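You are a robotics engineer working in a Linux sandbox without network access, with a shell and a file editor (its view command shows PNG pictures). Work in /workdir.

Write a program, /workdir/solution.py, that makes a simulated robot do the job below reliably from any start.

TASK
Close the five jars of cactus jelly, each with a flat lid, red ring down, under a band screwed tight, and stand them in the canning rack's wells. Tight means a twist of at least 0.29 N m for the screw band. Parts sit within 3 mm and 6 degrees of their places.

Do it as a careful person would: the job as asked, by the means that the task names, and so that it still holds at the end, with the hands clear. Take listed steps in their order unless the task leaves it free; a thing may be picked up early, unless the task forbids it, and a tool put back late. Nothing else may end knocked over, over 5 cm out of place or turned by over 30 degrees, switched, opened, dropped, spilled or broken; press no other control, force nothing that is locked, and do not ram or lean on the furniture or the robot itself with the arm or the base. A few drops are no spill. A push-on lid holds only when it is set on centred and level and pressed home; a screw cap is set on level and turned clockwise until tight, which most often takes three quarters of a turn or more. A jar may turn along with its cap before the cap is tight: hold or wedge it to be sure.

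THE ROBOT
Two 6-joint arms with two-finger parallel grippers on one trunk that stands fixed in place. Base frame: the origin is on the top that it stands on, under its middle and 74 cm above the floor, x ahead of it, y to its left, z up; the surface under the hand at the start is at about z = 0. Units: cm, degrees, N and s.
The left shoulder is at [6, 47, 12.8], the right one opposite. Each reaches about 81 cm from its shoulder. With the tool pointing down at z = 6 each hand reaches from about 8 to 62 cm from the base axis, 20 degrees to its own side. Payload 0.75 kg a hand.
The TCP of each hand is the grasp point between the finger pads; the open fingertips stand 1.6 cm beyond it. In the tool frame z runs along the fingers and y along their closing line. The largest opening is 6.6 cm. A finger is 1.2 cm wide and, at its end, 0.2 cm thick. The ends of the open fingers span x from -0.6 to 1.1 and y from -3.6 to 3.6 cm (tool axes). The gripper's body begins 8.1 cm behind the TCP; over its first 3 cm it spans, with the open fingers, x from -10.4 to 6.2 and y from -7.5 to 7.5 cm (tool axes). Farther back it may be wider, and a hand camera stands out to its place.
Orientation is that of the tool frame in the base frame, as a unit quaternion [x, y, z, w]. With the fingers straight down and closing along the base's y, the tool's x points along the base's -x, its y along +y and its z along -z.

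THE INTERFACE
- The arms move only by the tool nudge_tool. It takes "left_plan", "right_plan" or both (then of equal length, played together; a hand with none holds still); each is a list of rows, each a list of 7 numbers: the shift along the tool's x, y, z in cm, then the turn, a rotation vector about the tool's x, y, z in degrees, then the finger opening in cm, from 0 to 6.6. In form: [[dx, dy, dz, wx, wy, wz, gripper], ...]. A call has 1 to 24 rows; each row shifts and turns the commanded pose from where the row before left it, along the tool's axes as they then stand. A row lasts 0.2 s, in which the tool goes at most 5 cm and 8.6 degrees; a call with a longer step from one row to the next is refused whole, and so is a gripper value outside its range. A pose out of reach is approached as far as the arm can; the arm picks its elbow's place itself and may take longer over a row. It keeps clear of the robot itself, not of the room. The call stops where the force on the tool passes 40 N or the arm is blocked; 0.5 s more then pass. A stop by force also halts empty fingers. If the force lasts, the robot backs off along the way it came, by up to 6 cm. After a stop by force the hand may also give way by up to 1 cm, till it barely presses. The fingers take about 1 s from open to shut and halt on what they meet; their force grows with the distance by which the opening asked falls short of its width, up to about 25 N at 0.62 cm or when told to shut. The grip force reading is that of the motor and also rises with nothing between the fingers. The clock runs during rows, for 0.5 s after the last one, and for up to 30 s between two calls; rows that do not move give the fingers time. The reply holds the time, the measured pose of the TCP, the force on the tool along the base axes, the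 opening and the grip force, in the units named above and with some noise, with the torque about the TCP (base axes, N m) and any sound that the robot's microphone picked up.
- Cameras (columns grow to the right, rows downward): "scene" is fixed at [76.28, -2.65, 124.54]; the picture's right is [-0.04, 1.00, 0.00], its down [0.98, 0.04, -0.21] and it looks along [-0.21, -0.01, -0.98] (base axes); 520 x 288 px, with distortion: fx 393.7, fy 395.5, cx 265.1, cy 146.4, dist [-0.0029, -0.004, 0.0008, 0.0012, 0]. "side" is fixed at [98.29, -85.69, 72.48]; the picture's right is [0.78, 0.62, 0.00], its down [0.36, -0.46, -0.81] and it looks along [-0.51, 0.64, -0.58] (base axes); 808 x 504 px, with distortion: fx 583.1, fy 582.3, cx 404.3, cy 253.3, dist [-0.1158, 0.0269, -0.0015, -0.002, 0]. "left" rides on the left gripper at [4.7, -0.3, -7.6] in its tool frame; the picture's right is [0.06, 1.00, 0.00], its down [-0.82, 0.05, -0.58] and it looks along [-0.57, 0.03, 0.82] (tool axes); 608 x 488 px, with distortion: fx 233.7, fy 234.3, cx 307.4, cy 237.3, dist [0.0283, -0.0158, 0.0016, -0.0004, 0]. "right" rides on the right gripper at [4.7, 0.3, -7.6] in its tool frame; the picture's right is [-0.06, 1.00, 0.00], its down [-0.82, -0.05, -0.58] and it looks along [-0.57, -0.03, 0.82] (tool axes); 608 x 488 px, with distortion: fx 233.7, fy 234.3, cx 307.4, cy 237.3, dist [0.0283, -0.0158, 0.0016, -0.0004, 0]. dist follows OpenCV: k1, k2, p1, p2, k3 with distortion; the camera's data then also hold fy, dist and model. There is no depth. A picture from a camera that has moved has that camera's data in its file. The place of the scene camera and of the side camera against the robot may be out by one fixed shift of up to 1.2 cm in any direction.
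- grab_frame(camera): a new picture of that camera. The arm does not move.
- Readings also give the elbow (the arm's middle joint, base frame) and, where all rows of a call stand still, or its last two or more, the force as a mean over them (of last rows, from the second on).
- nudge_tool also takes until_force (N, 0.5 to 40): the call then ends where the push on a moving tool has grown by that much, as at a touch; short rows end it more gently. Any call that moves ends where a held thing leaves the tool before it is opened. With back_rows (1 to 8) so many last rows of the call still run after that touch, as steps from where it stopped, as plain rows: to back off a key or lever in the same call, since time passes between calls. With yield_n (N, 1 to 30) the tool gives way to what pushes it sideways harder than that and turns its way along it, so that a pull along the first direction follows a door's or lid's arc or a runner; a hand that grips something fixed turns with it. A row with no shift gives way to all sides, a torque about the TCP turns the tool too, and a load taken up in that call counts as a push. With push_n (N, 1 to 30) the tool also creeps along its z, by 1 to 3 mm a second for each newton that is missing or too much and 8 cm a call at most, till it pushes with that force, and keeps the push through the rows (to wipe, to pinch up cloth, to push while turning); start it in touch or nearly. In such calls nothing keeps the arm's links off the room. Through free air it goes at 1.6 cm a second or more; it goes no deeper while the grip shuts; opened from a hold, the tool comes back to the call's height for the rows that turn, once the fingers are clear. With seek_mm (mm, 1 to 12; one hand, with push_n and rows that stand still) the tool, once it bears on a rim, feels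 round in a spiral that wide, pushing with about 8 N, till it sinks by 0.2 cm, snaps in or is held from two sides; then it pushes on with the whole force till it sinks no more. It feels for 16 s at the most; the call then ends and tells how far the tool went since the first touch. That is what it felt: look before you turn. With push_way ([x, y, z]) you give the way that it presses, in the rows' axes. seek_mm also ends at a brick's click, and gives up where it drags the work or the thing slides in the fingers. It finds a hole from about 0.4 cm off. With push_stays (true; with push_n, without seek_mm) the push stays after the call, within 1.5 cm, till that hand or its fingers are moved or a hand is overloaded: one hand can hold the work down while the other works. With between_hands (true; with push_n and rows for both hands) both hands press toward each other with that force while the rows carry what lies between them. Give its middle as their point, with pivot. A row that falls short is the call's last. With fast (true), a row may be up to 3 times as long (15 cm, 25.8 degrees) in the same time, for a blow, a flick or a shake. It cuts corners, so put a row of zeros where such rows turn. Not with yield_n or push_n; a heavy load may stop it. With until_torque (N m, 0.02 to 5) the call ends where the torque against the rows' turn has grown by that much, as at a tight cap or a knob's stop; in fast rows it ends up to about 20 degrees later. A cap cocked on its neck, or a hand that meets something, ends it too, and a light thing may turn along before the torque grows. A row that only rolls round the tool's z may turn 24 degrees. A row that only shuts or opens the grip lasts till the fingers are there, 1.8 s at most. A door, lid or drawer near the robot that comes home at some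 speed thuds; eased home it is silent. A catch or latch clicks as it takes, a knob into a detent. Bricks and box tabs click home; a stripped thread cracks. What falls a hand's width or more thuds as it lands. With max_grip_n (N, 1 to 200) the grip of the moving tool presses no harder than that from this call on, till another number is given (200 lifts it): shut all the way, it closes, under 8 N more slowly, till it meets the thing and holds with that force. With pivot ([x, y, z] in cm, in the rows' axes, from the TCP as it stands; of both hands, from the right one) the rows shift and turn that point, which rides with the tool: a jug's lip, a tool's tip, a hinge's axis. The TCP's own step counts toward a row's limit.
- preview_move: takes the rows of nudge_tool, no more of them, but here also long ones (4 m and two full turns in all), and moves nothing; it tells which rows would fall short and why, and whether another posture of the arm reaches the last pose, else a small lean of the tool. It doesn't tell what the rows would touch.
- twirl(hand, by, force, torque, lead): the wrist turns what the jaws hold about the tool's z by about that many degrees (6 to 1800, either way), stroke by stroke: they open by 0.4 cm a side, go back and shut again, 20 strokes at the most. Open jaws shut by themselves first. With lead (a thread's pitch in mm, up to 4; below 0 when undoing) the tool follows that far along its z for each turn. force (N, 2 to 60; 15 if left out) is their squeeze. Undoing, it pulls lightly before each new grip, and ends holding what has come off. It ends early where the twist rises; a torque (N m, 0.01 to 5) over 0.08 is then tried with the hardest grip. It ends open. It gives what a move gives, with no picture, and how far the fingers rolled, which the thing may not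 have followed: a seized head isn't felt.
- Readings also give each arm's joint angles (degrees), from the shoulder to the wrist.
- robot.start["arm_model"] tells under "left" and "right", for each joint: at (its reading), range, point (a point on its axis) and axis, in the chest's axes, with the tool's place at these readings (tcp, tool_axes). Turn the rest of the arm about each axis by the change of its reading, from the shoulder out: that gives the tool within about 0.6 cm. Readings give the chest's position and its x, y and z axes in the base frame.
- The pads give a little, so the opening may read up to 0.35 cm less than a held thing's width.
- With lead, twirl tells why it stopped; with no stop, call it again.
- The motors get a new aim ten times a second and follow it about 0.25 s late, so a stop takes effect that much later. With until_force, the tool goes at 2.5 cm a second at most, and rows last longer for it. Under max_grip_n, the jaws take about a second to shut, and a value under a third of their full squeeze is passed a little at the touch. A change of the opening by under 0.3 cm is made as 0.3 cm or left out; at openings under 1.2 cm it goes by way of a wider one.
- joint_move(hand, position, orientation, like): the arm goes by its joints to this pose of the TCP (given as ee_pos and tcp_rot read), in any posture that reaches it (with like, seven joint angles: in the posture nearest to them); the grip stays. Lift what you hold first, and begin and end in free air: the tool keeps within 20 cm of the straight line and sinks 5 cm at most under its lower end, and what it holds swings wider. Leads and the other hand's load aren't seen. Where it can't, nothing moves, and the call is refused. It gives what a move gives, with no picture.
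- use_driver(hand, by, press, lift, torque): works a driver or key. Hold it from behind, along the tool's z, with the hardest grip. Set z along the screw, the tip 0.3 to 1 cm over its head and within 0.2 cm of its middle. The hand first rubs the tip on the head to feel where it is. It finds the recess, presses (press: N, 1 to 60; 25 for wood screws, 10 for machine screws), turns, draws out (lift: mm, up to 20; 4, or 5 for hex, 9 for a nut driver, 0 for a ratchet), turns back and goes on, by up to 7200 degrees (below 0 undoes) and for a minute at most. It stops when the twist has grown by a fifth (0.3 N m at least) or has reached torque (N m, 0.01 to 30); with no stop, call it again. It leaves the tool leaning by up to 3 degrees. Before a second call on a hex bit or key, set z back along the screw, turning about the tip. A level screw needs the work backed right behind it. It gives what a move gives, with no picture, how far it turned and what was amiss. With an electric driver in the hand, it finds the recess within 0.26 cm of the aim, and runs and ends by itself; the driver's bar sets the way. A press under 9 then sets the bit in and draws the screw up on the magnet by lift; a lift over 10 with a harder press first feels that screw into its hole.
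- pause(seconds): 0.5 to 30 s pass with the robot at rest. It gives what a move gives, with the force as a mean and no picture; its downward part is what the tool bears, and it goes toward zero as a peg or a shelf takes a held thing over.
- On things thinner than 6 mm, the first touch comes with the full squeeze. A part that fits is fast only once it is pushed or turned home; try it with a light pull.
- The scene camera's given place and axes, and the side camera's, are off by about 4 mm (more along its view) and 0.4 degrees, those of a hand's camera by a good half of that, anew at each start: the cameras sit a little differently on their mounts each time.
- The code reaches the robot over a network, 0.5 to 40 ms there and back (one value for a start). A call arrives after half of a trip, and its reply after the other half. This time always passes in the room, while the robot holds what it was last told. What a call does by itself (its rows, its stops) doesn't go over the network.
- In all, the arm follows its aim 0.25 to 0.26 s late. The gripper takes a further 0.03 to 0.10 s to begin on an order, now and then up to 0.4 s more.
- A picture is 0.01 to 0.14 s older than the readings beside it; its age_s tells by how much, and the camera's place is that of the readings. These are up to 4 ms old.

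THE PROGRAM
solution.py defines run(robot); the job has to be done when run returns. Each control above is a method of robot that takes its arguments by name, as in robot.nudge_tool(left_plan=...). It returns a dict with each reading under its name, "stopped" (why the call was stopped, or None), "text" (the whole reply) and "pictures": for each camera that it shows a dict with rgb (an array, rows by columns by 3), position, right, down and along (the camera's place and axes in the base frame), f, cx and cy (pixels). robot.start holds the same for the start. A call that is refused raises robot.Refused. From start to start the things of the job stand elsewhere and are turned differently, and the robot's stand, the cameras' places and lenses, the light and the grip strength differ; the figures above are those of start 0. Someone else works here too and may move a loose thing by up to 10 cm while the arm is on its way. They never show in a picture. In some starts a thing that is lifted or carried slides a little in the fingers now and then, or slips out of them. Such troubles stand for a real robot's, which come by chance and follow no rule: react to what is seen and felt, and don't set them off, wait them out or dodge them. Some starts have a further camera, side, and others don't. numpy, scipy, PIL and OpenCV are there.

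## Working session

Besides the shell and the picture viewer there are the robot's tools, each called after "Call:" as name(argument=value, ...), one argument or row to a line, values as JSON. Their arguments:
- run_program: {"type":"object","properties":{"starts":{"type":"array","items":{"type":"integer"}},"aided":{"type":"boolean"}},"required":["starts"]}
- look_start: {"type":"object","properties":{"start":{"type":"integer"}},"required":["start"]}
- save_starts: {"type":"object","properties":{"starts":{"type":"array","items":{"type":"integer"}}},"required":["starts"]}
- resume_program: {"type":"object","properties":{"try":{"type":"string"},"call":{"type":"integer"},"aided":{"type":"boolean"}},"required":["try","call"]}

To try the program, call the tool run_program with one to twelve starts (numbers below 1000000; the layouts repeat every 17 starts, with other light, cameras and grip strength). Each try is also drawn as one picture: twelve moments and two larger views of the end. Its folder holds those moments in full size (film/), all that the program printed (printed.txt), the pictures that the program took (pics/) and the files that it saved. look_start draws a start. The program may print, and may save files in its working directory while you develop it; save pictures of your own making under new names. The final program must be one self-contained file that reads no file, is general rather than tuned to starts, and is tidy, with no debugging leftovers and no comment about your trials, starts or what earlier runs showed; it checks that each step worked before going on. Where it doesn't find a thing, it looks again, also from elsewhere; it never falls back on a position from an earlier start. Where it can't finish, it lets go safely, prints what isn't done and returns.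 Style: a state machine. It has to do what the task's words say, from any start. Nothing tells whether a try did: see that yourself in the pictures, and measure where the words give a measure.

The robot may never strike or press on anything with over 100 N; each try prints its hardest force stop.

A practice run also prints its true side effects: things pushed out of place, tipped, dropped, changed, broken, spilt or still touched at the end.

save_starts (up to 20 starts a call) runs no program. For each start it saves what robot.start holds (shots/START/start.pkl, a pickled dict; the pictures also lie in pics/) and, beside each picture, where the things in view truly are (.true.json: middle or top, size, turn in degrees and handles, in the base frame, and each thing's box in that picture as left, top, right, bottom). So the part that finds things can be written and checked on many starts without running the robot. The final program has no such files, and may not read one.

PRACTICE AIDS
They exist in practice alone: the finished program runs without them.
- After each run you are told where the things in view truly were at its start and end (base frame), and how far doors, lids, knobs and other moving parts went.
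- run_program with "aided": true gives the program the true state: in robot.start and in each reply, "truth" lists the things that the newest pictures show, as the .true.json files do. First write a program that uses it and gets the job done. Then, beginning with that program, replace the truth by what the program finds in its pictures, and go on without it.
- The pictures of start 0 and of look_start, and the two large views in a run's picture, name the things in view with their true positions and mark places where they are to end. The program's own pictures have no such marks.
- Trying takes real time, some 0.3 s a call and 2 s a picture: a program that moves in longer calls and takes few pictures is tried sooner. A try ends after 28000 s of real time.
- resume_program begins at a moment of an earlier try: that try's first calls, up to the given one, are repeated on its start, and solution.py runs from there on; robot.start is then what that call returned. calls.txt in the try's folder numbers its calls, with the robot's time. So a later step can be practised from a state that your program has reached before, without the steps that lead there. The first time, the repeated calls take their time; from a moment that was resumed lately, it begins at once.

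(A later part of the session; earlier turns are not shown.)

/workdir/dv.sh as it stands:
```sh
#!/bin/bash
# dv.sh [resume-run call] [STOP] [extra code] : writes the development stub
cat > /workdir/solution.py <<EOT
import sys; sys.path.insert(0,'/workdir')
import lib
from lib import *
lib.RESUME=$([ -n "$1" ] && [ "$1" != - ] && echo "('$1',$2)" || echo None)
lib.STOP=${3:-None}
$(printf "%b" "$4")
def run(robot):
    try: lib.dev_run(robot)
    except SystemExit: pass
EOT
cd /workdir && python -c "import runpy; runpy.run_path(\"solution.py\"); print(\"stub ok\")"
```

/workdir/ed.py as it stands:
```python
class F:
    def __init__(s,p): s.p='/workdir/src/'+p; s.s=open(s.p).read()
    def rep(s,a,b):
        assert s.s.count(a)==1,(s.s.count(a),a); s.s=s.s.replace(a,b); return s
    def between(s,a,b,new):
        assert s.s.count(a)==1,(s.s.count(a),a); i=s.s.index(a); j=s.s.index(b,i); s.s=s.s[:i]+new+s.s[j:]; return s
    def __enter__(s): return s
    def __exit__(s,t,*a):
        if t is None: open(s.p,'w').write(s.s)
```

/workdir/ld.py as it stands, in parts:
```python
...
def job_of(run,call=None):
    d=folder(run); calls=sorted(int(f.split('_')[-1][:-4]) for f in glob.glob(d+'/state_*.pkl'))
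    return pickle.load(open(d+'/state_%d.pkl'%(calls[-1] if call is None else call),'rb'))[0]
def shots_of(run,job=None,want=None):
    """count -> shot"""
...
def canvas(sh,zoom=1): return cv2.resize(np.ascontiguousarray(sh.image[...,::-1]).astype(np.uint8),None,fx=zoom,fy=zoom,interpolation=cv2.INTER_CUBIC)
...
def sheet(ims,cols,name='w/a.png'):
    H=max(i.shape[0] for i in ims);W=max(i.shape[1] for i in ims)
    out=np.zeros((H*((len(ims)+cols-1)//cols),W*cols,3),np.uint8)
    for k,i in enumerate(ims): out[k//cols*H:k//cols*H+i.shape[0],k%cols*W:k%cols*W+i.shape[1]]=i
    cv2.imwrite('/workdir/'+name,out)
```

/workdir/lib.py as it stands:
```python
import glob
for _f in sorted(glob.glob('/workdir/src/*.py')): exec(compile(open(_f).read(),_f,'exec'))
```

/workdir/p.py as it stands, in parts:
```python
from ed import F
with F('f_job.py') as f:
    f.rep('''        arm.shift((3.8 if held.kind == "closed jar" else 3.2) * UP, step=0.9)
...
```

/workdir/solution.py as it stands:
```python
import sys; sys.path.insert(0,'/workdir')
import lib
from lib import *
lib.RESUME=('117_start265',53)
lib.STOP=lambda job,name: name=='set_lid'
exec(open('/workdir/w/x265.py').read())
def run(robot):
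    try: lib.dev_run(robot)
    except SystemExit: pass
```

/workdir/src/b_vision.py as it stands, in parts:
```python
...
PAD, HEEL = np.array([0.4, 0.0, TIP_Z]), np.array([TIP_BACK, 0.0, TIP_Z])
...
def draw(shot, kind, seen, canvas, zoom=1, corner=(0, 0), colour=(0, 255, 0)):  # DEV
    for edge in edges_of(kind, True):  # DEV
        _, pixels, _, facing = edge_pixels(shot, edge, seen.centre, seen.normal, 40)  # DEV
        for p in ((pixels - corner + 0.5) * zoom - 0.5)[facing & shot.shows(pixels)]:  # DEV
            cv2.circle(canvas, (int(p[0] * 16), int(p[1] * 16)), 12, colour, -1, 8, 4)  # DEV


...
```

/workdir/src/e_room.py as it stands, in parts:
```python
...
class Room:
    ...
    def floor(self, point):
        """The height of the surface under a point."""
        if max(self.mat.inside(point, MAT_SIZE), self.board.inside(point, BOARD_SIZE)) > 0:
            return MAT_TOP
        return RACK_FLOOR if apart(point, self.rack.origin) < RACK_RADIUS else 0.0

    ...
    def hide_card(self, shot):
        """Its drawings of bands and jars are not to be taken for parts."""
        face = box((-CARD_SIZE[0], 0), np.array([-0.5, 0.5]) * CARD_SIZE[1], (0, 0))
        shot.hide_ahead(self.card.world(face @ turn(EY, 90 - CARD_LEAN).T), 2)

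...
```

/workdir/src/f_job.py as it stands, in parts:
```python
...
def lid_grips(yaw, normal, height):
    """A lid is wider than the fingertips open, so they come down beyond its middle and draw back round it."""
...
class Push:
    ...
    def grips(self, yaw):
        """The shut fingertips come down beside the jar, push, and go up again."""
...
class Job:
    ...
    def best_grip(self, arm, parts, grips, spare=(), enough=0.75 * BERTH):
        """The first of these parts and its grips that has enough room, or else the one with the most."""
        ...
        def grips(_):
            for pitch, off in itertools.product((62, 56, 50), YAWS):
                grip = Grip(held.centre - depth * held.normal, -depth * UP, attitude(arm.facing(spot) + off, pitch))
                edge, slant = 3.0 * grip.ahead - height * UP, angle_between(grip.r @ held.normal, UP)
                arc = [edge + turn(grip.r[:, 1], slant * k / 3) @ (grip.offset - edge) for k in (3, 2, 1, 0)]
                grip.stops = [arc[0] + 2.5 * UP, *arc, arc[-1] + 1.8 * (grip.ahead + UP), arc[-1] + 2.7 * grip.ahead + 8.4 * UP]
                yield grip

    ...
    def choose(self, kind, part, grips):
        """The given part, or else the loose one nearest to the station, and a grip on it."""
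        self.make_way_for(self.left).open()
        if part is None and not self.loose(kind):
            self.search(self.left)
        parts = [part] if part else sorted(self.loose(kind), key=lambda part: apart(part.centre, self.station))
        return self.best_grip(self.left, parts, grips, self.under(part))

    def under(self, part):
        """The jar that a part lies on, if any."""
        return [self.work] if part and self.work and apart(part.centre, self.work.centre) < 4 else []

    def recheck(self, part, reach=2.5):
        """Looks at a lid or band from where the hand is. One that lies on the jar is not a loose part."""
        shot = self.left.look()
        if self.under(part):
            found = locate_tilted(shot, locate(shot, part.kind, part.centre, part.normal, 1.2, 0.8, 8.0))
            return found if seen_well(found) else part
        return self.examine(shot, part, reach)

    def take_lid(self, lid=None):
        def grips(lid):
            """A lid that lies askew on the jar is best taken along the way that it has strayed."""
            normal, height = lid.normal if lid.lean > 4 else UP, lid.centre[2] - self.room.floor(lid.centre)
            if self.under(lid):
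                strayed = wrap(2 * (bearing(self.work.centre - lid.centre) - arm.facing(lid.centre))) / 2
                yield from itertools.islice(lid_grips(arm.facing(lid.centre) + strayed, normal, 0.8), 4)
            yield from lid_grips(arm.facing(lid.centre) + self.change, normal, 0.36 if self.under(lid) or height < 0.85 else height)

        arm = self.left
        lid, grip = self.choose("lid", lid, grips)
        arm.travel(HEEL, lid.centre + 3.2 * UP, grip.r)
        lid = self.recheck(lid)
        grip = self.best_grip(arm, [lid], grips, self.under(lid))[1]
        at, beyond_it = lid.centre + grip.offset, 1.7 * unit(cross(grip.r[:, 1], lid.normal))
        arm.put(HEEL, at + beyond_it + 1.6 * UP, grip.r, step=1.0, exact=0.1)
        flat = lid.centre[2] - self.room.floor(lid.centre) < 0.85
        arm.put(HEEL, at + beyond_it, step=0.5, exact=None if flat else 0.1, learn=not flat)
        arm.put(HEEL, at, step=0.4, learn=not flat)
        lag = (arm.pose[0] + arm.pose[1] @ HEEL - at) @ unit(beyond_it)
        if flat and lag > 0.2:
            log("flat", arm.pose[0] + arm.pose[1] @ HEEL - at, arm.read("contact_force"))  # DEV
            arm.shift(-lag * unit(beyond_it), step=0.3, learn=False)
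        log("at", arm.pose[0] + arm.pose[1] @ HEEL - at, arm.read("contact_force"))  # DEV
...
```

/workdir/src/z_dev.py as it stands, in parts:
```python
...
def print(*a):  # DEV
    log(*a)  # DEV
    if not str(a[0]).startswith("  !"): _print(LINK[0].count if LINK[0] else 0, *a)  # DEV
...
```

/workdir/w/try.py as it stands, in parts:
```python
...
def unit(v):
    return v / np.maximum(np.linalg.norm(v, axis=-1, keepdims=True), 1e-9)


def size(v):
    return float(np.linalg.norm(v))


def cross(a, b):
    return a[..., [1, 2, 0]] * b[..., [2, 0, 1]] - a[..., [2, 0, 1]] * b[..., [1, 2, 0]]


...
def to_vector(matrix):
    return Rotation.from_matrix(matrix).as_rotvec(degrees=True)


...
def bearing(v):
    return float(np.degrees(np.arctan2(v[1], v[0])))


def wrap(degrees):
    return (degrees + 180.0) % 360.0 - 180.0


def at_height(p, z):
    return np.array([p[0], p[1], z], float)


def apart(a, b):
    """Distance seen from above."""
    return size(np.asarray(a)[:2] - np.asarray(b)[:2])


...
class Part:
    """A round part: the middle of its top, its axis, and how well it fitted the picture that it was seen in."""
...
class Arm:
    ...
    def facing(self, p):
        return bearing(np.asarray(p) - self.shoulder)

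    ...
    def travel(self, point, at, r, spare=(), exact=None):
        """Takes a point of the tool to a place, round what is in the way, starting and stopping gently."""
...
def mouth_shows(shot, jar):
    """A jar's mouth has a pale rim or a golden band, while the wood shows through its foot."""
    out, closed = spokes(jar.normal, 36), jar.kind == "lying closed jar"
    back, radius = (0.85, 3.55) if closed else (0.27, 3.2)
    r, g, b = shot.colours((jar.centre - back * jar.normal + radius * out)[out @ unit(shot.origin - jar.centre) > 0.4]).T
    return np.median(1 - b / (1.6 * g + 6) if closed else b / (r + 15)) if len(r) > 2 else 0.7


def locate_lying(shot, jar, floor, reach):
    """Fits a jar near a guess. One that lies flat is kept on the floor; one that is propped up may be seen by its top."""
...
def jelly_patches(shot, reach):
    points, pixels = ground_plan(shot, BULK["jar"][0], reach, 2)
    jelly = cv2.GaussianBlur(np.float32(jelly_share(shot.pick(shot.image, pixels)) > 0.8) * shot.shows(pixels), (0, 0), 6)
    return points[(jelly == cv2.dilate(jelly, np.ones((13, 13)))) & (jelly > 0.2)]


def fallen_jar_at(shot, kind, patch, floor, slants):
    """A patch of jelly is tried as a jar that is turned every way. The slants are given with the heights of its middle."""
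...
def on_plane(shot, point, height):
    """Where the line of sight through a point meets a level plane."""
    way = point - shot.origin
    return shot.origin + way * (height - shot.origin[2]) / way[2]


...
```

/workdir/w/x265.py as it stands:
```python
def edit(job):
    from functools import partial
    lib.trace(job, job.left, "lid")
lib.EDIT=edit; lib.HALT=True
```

View /workdir/w/a.png

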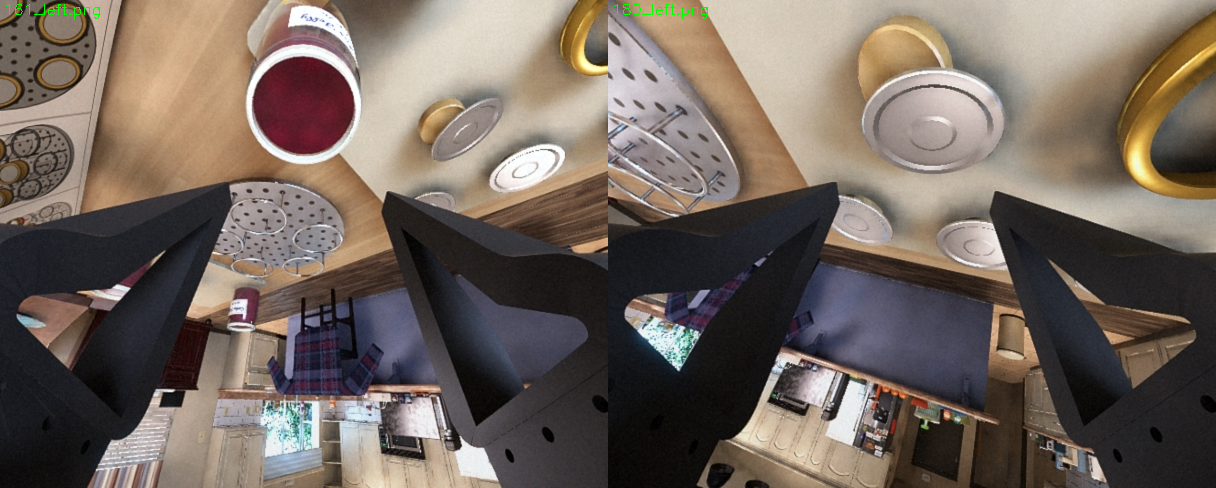

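```bash
cd /workdir && python - <<'E'
from ed import F
with F('f_job.py') as f:
    f.between('''        def grips(lid):
            """A lid that lies askew on the jar''','''        arm.put(HEEL, at + beyond_it + 1.6 * UP''','''        def grips(lid):
            """A lid that lies askew is best taken along the way that it has strayed on the jar, or that it slopes on the mat."""
            normal, height = lid.normal if lid.lean > 4 else UP, lid.centre[2] - self.room.floor(lid.centre)
            yaw = arm.facing(lid.centre)
            if self.under(lid):
                yield from itertools.islice(lid_grips(yaw + wrap(2 * (bearing(self.work.centre - lid.centre) - yaw)) / 2, normal, 0.8), 4)
            elif lid.lean > 9:
                yaw += np.clip(wrap(2 * (bearing(normal) - yaw)) / 2, -55, 55)
                height = max(height - np.sin(lid.lean * RADIAN) - 0.25, 0.85)
            yield from lid_grips(yaw + self.change, normal, 0.36 if self.under(lid) or height < 0.85 else height)

        arm = self.left
        lid, grip = self.choose("lid", lid, grips)
        for _ in range(2):
            arm.travel(HEEL, lid.centre + 3.2 * UP, grip.r)
            lid = self.recheck(lid)
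            grip = self.best_grip(arm, [lid], grips, self.under(lid))[1]
            if size(to_vector(grip.r @ arm.aim[1].T)) < 30:
                break
        at, beyond_it = lid.centre + grip.offset, 1.7 * unit(cross(grip.r[:, 1], lid.normal))
        beyond_it[2] = max(beyond_it[2], 0.0)
''')
E
./dv.sh 117_start265 53 "lambda job,name: name=='take_band'" "exec(open('/workdir/w/x265.py').read())"; sed -n 8,30p src/b_vision.py
```

```text
stub ok
BULK = {"lid": (3.36, 0.3), "band": (3.7, 1.65), "jar": (3.4, 9.6), "closed jar": (3.7, 10.02), "lying jar": (3.4, 9.6),
        "lying closed jar": (3.5, 10.02), "puck": (1.8, 1.3), "plate": (12.3, 0.8), "well": (3.95, 3.85), "arm's foot": (7.5, 17.0)}

# The edges of each part, from the middle of its top: radius, height, rounding (of a wall: its length),
# the side of the part that shows it, channel, sign of the outward step.
EDGES = {
    "lid": [(3.36, -0.03, 0.0, ALL, GREY, 0), (2.86, 0.0, 0.0, ALL, GREY, 0), (2.57, -0.08, 0.0, ALL, GREY, 0),
            (1.22, -0.08, 0.0, ALL, GREY, 0), (0.97, -0.06, 0.0, ALL, GREY, 0)],
    "band": [(2.81, 0.0, 0.0, ALL, GREY, 0), (2.80, -0.05, 0.0, NEAR, GOLD, 1),
             (3.29, -0.17, 0.30, FAR, GOLD, -1), (3.53, -1.42, 0.10, NEAR, GOLD, -1)],
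    "jar": [(2.82, 0.0, 0.0, NEAR, RED, -1), (2.83, -0.70, 0.0, FAR, RED, -1),
            (3.20, -0.54, 0.0, NEAR, GREY, 0), (3.20, 0.0, 0.0, FAR, GREY, 0)],
    "lying jar": [(3.05, -2.4, 6.2, WALL, JELLY, -1), (3.05, -8.85, 0.0, FOOT, JELLY, -1), (2.85, -0.7, 0.0, NEAR, JELLY, 0),
                  (3.2, -0.54, 0.0, NEAR, GREY, 0), (3.2, 0.0, 0.0, NEAR, GREY, 0)],
    "closed jar": [(3.55, -1.65, 0.0, NEAR, GOLD, 0), (3.29, -0.30, 0.30, NEAR, GOLD, 0), (3.55, -0.4, 1.0, WALL, GOLD, -1)],
    "lying closed jar": [(3.05, -2.8, 6.2, WALL, JELLY, -1), (3.05, -9.27, 0.0, FOOT, JELLY, -1), (3.55, -1.65, 0.0, NEAR, GOLD, 0),
                         (3.5, -0.1, 0.0, NEAR, GOLD, 0), (3.55, -0.3, 1.2, WALL, GOLD, -1)],
    "jar's foot": [(2.95, 0.0, 0.0, ALL, GREY, 0)],
    "well": [(3.75, 0.0, 0.18, ALL, GREY, 0), (3.75, 0.0, -0.18, ALL, GREY, 0)],
}
# The edges that a jar shows from the side, counted from its foot.
FLANK = [(3.41, 6.0, 5.0, WALL, GREY, 0), (3.1, 6.0, 5.0, WALL, GREY, 0), (3.1, 6.0, 5.0, WALL, RED, -1),
         (3.1, 0.75, 0.0, NEAR, GREY, 0), (3.1, 0.75, 0.0, NEAR, RED, -1), (2.7, 0.7, 0.7, NEAR, GREY, 0)]
```

Call:
resume_program(
  try="117_start265",
  call=188,
  aided=true,
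)

```text
start 265: the program ran to its end; ended at 392 s after 86 calls; force stops 0; side effects: none; picture: runs/120_start265/film.png
truly, at the start (base frame, cm): canning rack middle [54.2, -10.1, 1.9], turned -92.0 degrees; jelly jar middle [51.4, -40.2, 5.8], turned -9.0 degrees; flat lid middle [62.5, 12.6, 2.4], turned 89.0 degrees; jelly jar middle [66.1, -33.6, 5.8], turned -104.0 degrees; flat lid middle [62.6, 23.0, 2.4], turned 89.0 degrees; jelly jar middle [50.6, -28.1, 5.8], turned -177.0 degrees; flat lid middle [62.8, 33.4, 2.4], turned 89.0 degrees; jelly jar middle [48.6, -52.7, 5.8], turned -41.0 degrees; flat lid middle [63.0, 43.8, 2.4], turned 89.0 degrees; jelly jar middle [39.7, -29.9, 5.8], turned 45.0 degrees; flat lid middle [51.6, 18.0, 2.4], turned 89.0 degrees; screw band middle [40.5, 13.0, 1.8], turned 89.0 degrees; screw band middle [37.3, 22.1, 1.8], turned -100.0 degrees; screw band middle [51.7, 30.5, 1.8], turned 68.0 degrees; screw band middle [37.8, 46.8, 1.7], turned 27.0 degrees; screw band middle [53.0, 42.6, 1.8], turned -62.0 degrees
truly, at the end (base frame, cm): canning rack middle [54.2, -10.1, 1.9], turned -92.0 degrees; jelly jar middle [51.4, -40.2, 5.8], turned -9.0 degrees; flat lid middle [62.5, 12.6, 2.4], turned 89.0 degrees; jelly jar middle [66.1, -33.6, 5.8], turned -104.0 degrees; flat lid middle [62.7, 23.0, 2.4], turned 89.0 degrees; jelly jar middle [38.6, 11.9, 5.8], turned -164.0 degrees; flat lid middle [62.8, 33.4, 2.4], turned 89.0 degrees; jelly jar middle [48.6, -52.7, 5.8], turned -41.0 degrees; flat lid middle [63.0, 43.8, 2.4], turned 89.0 degrees; jelly jar middle [39.7, -29.9, 5.8], turned 45.0 degrees; flat lid middle [38.6, 11.9, 10.6], turned 12.0 degrees; screw band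 middle [42.3, 36.5, 1.8], turned 121.0 degrees; screw band middle [37.3, 22.1, 1.8], turned -100.0 degrees; screw band middle [51.7, 30.5, 1.8], turned 68.0 degrees; screw band middle [37.8, 46.8, 1.7], turned 27.0 degrees; screw band middle [53.0, 42.6, 1.8], turned -62.0 degrees
```

```bash
cd /workdir && cat runs/120_start265/log.txt | cut -c1-175; ./dv.sh 116_start260 55 "lambda job,name: job.link.count>60" "lib.HALT=True"
```

```text
53 == inspect_station t 330 real 0
55    ~ corner [38.04 11.62 16.88] F [-5.4  6.7 -3.3] w 6.55 0.1 rows 15 ([53.6, 19.3, 2.2], 20) [[54.2, -10.1, 1.9]]
56 work shows jar off 0.29 rise 0.16 lean 0.8
56 top jar [39.09 11.93 10.76] lean 0.8 q 0.88 1.00 | true [38.8, 11.9, 5.8] d [ 0.3  -0.03  0.16] tilt 0
56 == take_lid t 334 real 4
58    ~ corner [53.88 18.99 12.25] F [ 1.2 -0.1  3.6] w 6.55 0.0 rows 12 ([53.6, 19.3, 2.2], 20) [[54.2, -10.1, 1.9]]
60    ~ corner [53.92 18.87  5.63] F [ 1.9 -1.3  3.4] w 6.55 0.1 rows 6 ([53.6, 19.3, 2.2], 20) [[54.2, -10.1, 1.9]]
61 examine lid [54.38 18.08  1.87] lean 19.0 q 0.40 1.00 | true [53.6, 19.3, 2.2] d [ 0.74 -1.25 -0.5 ] tilt 20
63    ~ corner [53.93 18.95  6.36] F [-0.8  1.4 -4.4] w 6.55 0.1 rows 5 ([53.6, 19.3, 2.2], 20) [[54.2, -10.1, 1.9]]
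65    ~ corner [52.48 16.77  5.06] F [-8.4  6.1 -1.2] w 6.55 0.1 rows 14 ([53.6, 19.3, 2.2], 20) [[54.2, -10.1, 1.9]]
67    ~ corner [54.33 17.96  6.47] F [-9.2  6.7 -1.1] w 6.55 0.0 rows 14 ([53.6, 19.3, 2.2], 20) [[54.2, -10.1, 1.9]]
69    ~ corner [54.49 18.03  5.15] F [ 1.3 -0.9  2.6] w 6.55 0.1 rows 5 ([53.6, 19.3, 2.2], 20) [[54.2, -10.1, 1.9]]
70 examine lid [53.95 18.91  2.52] lean 19.5 q 0.68 1.00 | true [53.6, 19.3, 2.2] d [ 0.29 -0.42  0.15] tilt 20
72    ~ corner [56.09 19.98  3.  ] F [-12.1   7.1  -0.3] w 6.55 0.1 rows 5 ([53.6, 19.3, 2.2], 20) [[54.2, -10.1, 1.9]]
74    ~ corner [56.11 19.91  3.1 ] F [-3.1  2.2 -0.7] w 6.55 0.1 rows 1 ([53.6, 19.3, 2.2], 20) [[54.2, -10.1, 1.9]]
76    ~ corner [56.23 19.78  3.13] F [ 1.6 -1.   0.5] w 6.55 0.0 rows 1 ([53.6, 19.3, 2.2], 20) [[54.2, -10.1, 1.9]]
78    ~ corner [56.24 19.82  3.08] F [-1.1  1.4 -0.1] w 6.55 0.0 rows 1 ([53.6, 19.3, 2.2], 20) [[54.2, -10.1, 1.9]]
80    ~ corner [56.13 19.88  2.91] F [ 6.9 -3.5  1.4] w 6.55 0.1 rows 1 ([53.6, 19.3, 2.2], 20) [[54.2, -10.1, 1.9]]
82    ~ corner [56.12 19.72  1.46] F [-0.7  0.2  5.7] w 6.6 0.3 rows 5 ([53.6, 19.3, 2.2], 20) [[54.2, -10.1, 1.9]]
84    ~ corner [56.11 19.71  1.43] F [ 7.7 -5.1  5.1] w 6.58 0.7 rows 1 ([53.6, 19.3, 2.2], 20) [[54.2, -10.1, 1.9]]
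86    ~ corner [56.11 19.73  1.44] F [ 1.2 -2.4  1.5] w 6.53 0.1 rows 1 ([53.6, 19.3, 2.2], 20) [[54.2, -10.1, 1.9]]
88    ~ corner [56.1  19.71  1.47] F [ 8.9 -5.8  4.4] w 6.58 0.7 rows 1 ([53.6, 19.3, 2.2], 20) [[54.2, -10.1, 1.9]]
90    ~ corner [56.13 19.74  1.49] F [ 8.1 -5.   4.7] w 6.55 0.0 rows 1 ([53.6, 19.3, 2.2], 20) [[54.2, -10.1, 1.9]]
92    ~ corner [56.11 19.73  1.48] F [ 8.6 -6.7  3.2] w 6.55 0.0 rows 1 ([53.6, 19.3, 2.2], 20) [[54.2, -10.1, 1.9]]
94    ~ corner [54.72 19.53  1.44] F [ 9.5 -5.8 -1. ] w 6.55 0.1 rows 5 ([53.5, 19.6, 2.2], 20) [[54.2, -10.1, 1.9]]
94 at [0.07 0.34 0.1 ] [ 9.5 -5.8 -1. ]
96    ~ corner [54.41 19.29  1.42] F [ 4.6 -2.9  0.1] w 6.38 9.0 rows 1 ([53.5, 19.5, 2.2], 20) [[54.2, -10.1, 1.9]]
98    ~ corner [54.5  19.2   4.09] F [-0.7  0.5 -5.2] w 6.38 8.5 rows 4 ([53.6, 19.4, 4.9], 20) [[54.2, -10.1, 1.9]]
99 hold lid q 0.22 0.86 moved [ 0.02 -0.01  0.32] 1.0 w 6.38 8.5 ahead/up [-0.95  1.4 ] True
99 hold lid q 0.37 0.87 moved [0.35 0.45 0.02] 5.5 w 6.38 8.5 ahead/up [-0.46  1.1 ] True
99 hold lid q 0.35 0.87 moved [0.34 0.45 0.03] 5.5 w 6.38 8.5 ahead/up [-0.46  1.11] True
99 hold lid [54.07 19.03  5.19] lean 20.3 q 0.37 0.87 | true [53.6, 19.4, 4.9] d [ 0.43 -0.41  0.12] tilt 20
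99 == set_lid t 364 real 60
101    ~ corner [54.42 19.27  9.15] F [-1.1 -0.3 -4.8] w 6.38 8.9 rows 6 ([53.6, 19.5, 9.9], 20) [[54.2, -10.1, 1.9]]
103    ~ corner [39.79 10.99 14.01] F [ 6.6 -6.6  1.1] w 6.38 8.9 rows 16 ([38.8, 11.9, 14.6], 1) [[54.2, -10.1, 1.9]]
105    ~ corner [40.03 11.08 14.15] F [-0.7  0.1  0.7] w 6.38 8.6 rows 1 ([39.1, 12.0, 14.7], 1) [[54.2, -10.1, 1.9]]
106 hold lid q 0.48 0.88 moved [ 0.04  0.3  -0.06] 0.8 w 6.38 8.6 ahead/up [-0.98  0.82] True
106 hold lid [39.45 11.89 14.97] lean 0.6 q 0.48 0.88 | true [39.1, 12.0, 14.7] d [ 0.35 -0.11  0.09] tilt 1
106 under it [ 0.02 -0.02 -0.05] q 0.70 0.60
108    ~ corner [39.72 11.09 11.98] F [1.4 0.3 3.4] w 6.38 8.1 rows 4 ([38.8, 12.0, 12.6], 0) [[54.2, -10.1, 1.9]]
110    ~ corner [39.7  11.04 11.55] F [ 2.1 -0.9  3.2] w 6.38 8.9 rows 3 ([38.7, 11.9, 12.1], 0) [[54.2, -10.1, 1.9]]
112    ~ corner [39.69 11.22 11.6 ] F [ 2.4 -2.5 -4.1] w 6.38 9.1 rows 1 ([38.7, 12.1, 12.2], 0) [[54.2, -10.1, 1.9]]
114    ~ corner [39.73 11.15 11.67] F [ 2.  -2.6  0.9] w 6.38 8.9 rows 1 ([38.8, 12.0, 12.2], 0) [[54.2, -10.1, 1.9]]
116    ~ corner [39.68 11.09 11.67] F [ 1.8 -2.   1. ] w 6.38 8.5 rows 1 ([38.7, 12.0, 12.2], 0) [[54.2, -10.1, 1.9]]
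118    ~ corner [39.68 11.09 11.67] F [ 2.1 -2.5  1.5] w 6.38 9.5 rows 1 ([38.7, 12.0, 12.2], 0) [[54.2, -10.1, 1.9]]
120    ~ corner [39.75 11.14 11.68] F [ 1.7 -0.9 -1.1] w 6.38 8.6 rows 1 ([38.8, 12.0, 12.3], 0) [[54.2, -10.1, 1.9]]
120 above [0.07 0.02 0.06]
122    ~ corner [39.88 10.8  11.1 ] F [ 0.9 -0.5 10.4] w 6.38 9.3 rows 6 ([38.9, 11.7, 11.7], 2) [[54.2, -10.1, 1.9]]
122 lowered [ 0.19 -0.3   0.86] [ 0.9 -0.5 10.4]
124    ~ corner [39.87 10.77 11.1 ] F [ 1.  -1.2  0.4] w 6.38 8.9 rows 1 ([38.9, 11.7, 11.7], 2) [[54.2, -10.1, 1.9]]
126    ~ corner [39.85 10.74 11.1 ] F [ 0.6 -1.2 -0.8] w 6.6 0.0 rows 2 ([38.6, 11.9, 10.6], 0) [[54.2, -10.1, 1.9]]
128    ~ corner [39.65 10.97  9.97] F [ 0.4 -0.6  4.2] w 6.6 0.0 rows 6 ([38.6, 11.9, 10.6], 0) [[54.2, -10.1, 1.9]]
130    ~ corner [40.66 10.14  9.78] F [-6.4  6.2 -0.8] w 6.6 0.1 rows 4 ([38.6, 11.9, 10.6], 0) [[54.2, -10.1, 1.9]]
132    ~ corner [40.6  10.11 12.94] F [ 0.6 -0.3 -5.3] w 6.6 0.1 rows 5 ([38.6, 11.9, 10.6], 0) [[54.2, -10.1, 1.9]]
134    ~ corner [40.58 10.03 13.09] F [ 0.   1.4 -4.9] w 5.72 0.1 rows 1 ([38.6, 11.9, 10.6], 0) [[54.2, -10.1, 1.9]]
134 == inspect_station t 388 real 106
136    ~ corner [40.66 10.09 13.13] F [ 0.5 -0.1  0.3] w 6.6 0.2 rows 1 ([38.6, 11.9, 10.6], 0) [[54.2, -10.1, 1.9]]
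138    ~ corner [38.74 12.01 16.77] F [-6.3  6.1 -3. ] w 6.6 0.0 rows 10 ([38.6, 11.9, 10.6], 0) [[54.2, -10.1, 1.9]]
139 work shows lid off 0.20 rise 0.08 lean 0.7
139 top lid [38.91 11.87 10.85] lean 0.7 q 0.87 1.00 | true [38.6, 11.9, 10.6] d [ 0.31 -0.04  0.07] tilt 0
139 == take_band t 392 real 111
stub ok
```

Call:
resume_program(
  try="116_start260",
  call=194,
  aided=true,
)

```text
start 260: the program ran to its end; ended at 467 s after 31 calls; force stops 0; side effects: none; picture: runs/121_start260/film.png
truly, at the start (base frame, cm): canning rack middle [48.9, -11.1, 1.9], turned 87.0 degrees; jelly jar middle [49.4, -53.8, 5.8], turned -8.0 degrees; flat lid middle [64.0, 13.1, 2.4], turned 92.0 degrees; jelly jar middle [60.7, -30.5, 5.8], turned 121.0 degrees; flat lid middle [63.6, 23.5, 2.4], turned 92.0 degrees; jelly jar middle [60.8, -51.4, 5.8], turned 140.0 degrees; flat lid middle [63.3, 33.9, 2.4], turned 92.0 degrees; jelly jar middle [39.4, -52.1, 5.8], turned -86.0 degrees; flat lid middle [63.0, 44.3, 2.4], turned 92.0 degrees; jelly jar middle [42.0, -37.1, 5.8], turned 132.0 degrees; flat lid middle [52.8, 17.9, 2.4], turned 92.0 degrees; screw band middle [39.4, 10.7, 1.8], turned -171.0 degrees; screw band middle [35.4, 22.6, 1.7], turned -179.0 degrees; screw band middle [41.3, 33.2, 1.8], turned 92.0 degrees; screw band middle [36.4, 45.8, 1.6], turned -128.0 degrees; screw band middle [52.9, 37.8, 1.8], turned 75.0 degrees
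truly, at the end (base frame, cm): canning rack middle [49.0, -11.0, 1.9], turned 88.0 degrees; jelly jar middle [49.4, -53.8, 5.8], turned -8.0 degrees; flat lid middle [64.0, 13.1, 2.4], turned 92.0 degrees; jelly jar middle [62.9, 1.1, 4.8], turned 140.0 degrees; flat lid middle [63.6, 23.5, 2.4], turned 92.0 degrees; jelly jar middle [60.8, -51.4, 5.8], turned 140.0 degrees; flat lid middle [63.3, 33.9, 2.4], turned 92.0 degrees; jelly jar middle [39.4, -52.1, 5.8], turned -86.0 degrees; flat lid middle [63.0, 44.3, 2.4], turned 92.0 degrees; jelly jar middle [42.0, -37.1, 5.8], turned 132.0 degrees; flat lid middle [55.2, 30.0, 1.2], turned 131.0 degrees; screw band middle [45.7, 24.1, 1.8], turned -154.0 degrees; screw band middle [35.4, 22.6, 1.7], turned -179.0 degrees; screw band middle [41.3, 33.2, 1.8], turned 92.0 degrees; screw band middle [36.4, 45.8, 1.6], turned -128.0 degrees; screw band middle [52.9, 37.8, 1.8], turned 75.0 degrees
```

```bash
cd /workdir && cut -c1-150 runs/121_start260/log.txt | head -8; cat ld.py | head -40; cat > w/t121.py <<'E'
import sys; sys.path.insert(0,'/workdir')
from ld import *
job=job_of('116_start260',55); job=job[0] if isinstance(job,tuple) else job
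S=shots_of('121_start260'); ims=[]
for c,sh in S.items():
    job.room.hide_card(sh)
    for patch in jelly_patches(sh,26):
        fl=job.room.floor(patch)
        res=[]
        for sign in (-1,1):
            best=[]
            for h in (3.4,5.5,7.5):
                m=at_height(on_plane(sh,patch,fl+h),fl+4.8)
                best.append(locate_lying(sh,Part('lying jar',m+4.8*sign*UP,sign*UP),fl,2.5))
            j=max(best,key=lambda f:f.quality*f.shown); res.append(j)
        flat=fallen_jar_at(sh,'lying jar',patch,fl,[(0.0,3.4)])
        print(c,patch,'|',' | '.join('%s lean %.0f q %.2f s %.2f m %.2f'%(j.middle,j.lean,j.quality,j.shown,mouth_shows(sh,j)) for j in (*res,flat)))
        if apart(patch,np.array([62.9,1.1,0]))<8:
            im=canvas(sh); draw(sh,'lying jar',res[0],im); ims.append(cv2.resize(im,None,fx=.8,fy=.8))
sheet(ims[:6],3)
E
python w/t121.py
```

```text
55 == find_work t 389 real 75
57 look left [62.9  1.1  4. ] None
61 look left [62.3   1.86  3.4 ] None
63 look left [62. 18.  4.] None
65 look left [42.  0.  4.] None
67 look left [42. 18.  4.] None
69 look left [62. 36.  4.] None
71 look left [42. 36.  4.] None
from lib import *; import builtins; print=builtins.print
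import glob,json,os
def folder(run): return '/workdir/runs/'+run if os.path.isdir('/workdir/runs/'+run) else sorted(glob.glob('/workdir/runs/%s*'%run))[0]
def job_of(run,call=None):
    d=folder(run); calls=sorted(int(f.split('_')[-1][:-4]) for f in glob.glob(d+'/state_*.pkl'))
    return pickle.load(open(d+'/state_%d.pkl'%(calls[-1] if call is None else call),'rb'))[0]
def shots_of(run,job=None,want=None):
    """count -> shot"""
    d=folder(run); out={}
    pics=[f for f in sorted(glob.glob(d+'/pics/*.png'),key=lambda f:int(os.path.basename(f).split('_')[0])) if not os.path.basename(f).startswith('000_')]
    grabs=[int(l.split()[0]) for l in open(d+'/calls.txt') if 'grab_frame' in l][-len(pics):]
    by=dict(zip(grabs,pics))
    for count,hand,origin,axes,tool,q,width,focal,middle,dist,held in pickle.load(open(d+'/shots.pkl','rb')):
        if count not in by or want and not want(count,held): continue
        f=by[count]; assert hand in f,(f,hand)
        sh=Shot(dict(rgb=cv2.imread(f)[...,::-1],position=origin,right=axes[0],down=axes[1],along=axes[2],f=focal[0],fy=focal[1],cx=middle[0],cy=middle[1],dist=dist))
        sh.tool,sh.q,sh.hand,sh.width,sh.file=tool,q,hand,width,f; sh.held=held and Part(*held)
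        sh.hide_fingers(*tool,width)
        if job: getattr(job,hand).place(sh)
        out[count]=sh
    return out
def canvas(sh,zoom=1): return cv2.resize(np.ascontiguousarray(sh.image[...,::-1]).astype(np.uint8),None,fx=zoom,fy=zoom,interpolation=cv2.INTER_CUBIC)
def dots(im,sh,pts,zoom=1,col=(0,255,0)):
    for p in (sh.project(pts)+.5)*zoom-.5:
        if np.abs(p).max()<5000: cv2.circle(im,(int(p[0]*16),int(p[1]*16)),20,col,-1,8,4)
def sheet(ims,cols,name='w/a.png'):
    H=max(i.shape[0] for i in ims);W=max(i.shape[1] for i in ims)
    out=np.zeros((H*((len(ims)+cols-1)//cols),W*cols,3),np.uint8)
    for k,i in enumerate(ims): out[k//cols*H:k//cols*H+i.shape[0],k%cols*W:k%cols*W+i.shape[1]]=i
    cv2.imwrite('/workdir/'+name,out)Traceback (most recent call last):
  File "/workdir/w/t121.py", line 20, in <module>
    sheet(ims[:6],3)
    ~~~~~^^^^^^^^^^^
  File "/workdir/ld.py", line 27, in sheet
    H=max(i.shape[0] for i in ims);W=max(i.shape[1] for i in ims)
ValueError: max() iterable argument is empty
```

View /workdir/w/a.png

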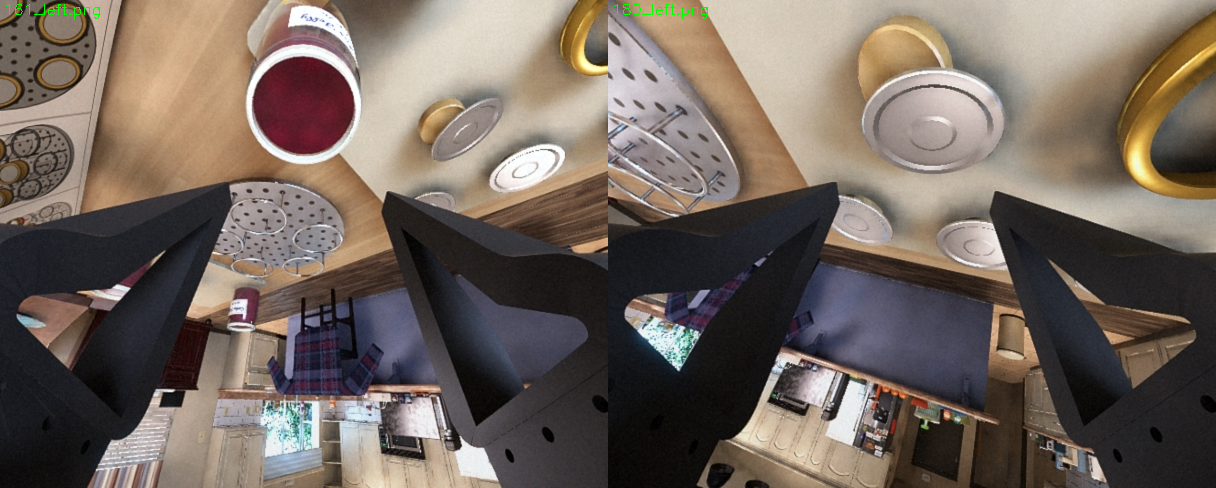

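```bash
cd /workdir && sed -i 's/    by=dict(zip(grabs,pics))/    by=dict(zip([g-int(os.environ.get("OFF",0)) for g in grabs],pics))/' ld.py && OFF=139 python w/t121.py
```

```text
57 [67.26 -1.91  3.4 ] | [62.75  1.38  5.  ] lean 180 q 0.51 s 1.00 m 0.87 | [63.31  0.92  3.96] lean 3 q 0.31 s 1.00 m 0.48 | [65.34 -0.1   3.4 ] lean 90 q 0.30 s 1.00 m 0.58
61 [66.4  -1.35  3.4 ] | [62.71  1.41  5.1 ] lean 180 q 0.50 s 1.00 m 0.84 | [64.17  0.48  3.73] lean 6 q 0.29 s 1.00 m 0.41 | [64.95  0.13  3.4 ] lean 90 q 0.31 s 1.00 m 0.55
63 [63.51 -2.25  3.4 ] | [62.99  0.83  4.5 ] lean 175 q 0.46 s 0.80 m 0.90 | [64.15 -1.48  1.69] lean 1 q 0.41 s 0.85 m 0.49 | [60.98  0.6   3.4 ] lean 90 q 0.17 s 1.00 m 0.81
65 [61.78  2.87  3.4 ] | [62.7   1.18  5.43] lean 173 q 0.50 s 0.51 m 0.87 | [64.2   1.04  3.98] lean 7 q 0.83 s 0.25 m 0.70 | [62.28 -0.31  3.4 ] lean 90 q 0.45 s 0.35 m 0.70
67 [61.69  3.04  3.4 ] | [63.67  0.43  4.54] lean 175 q 0.58 s 1.00 m 0.80 | [64.45 -0.14  3.62] lean 4 q 0.43 s 1.00 m 0.46 | [66.65 -1.58  3.4 ] lean 90 q 0.34 s 1.00 m 0.57
```

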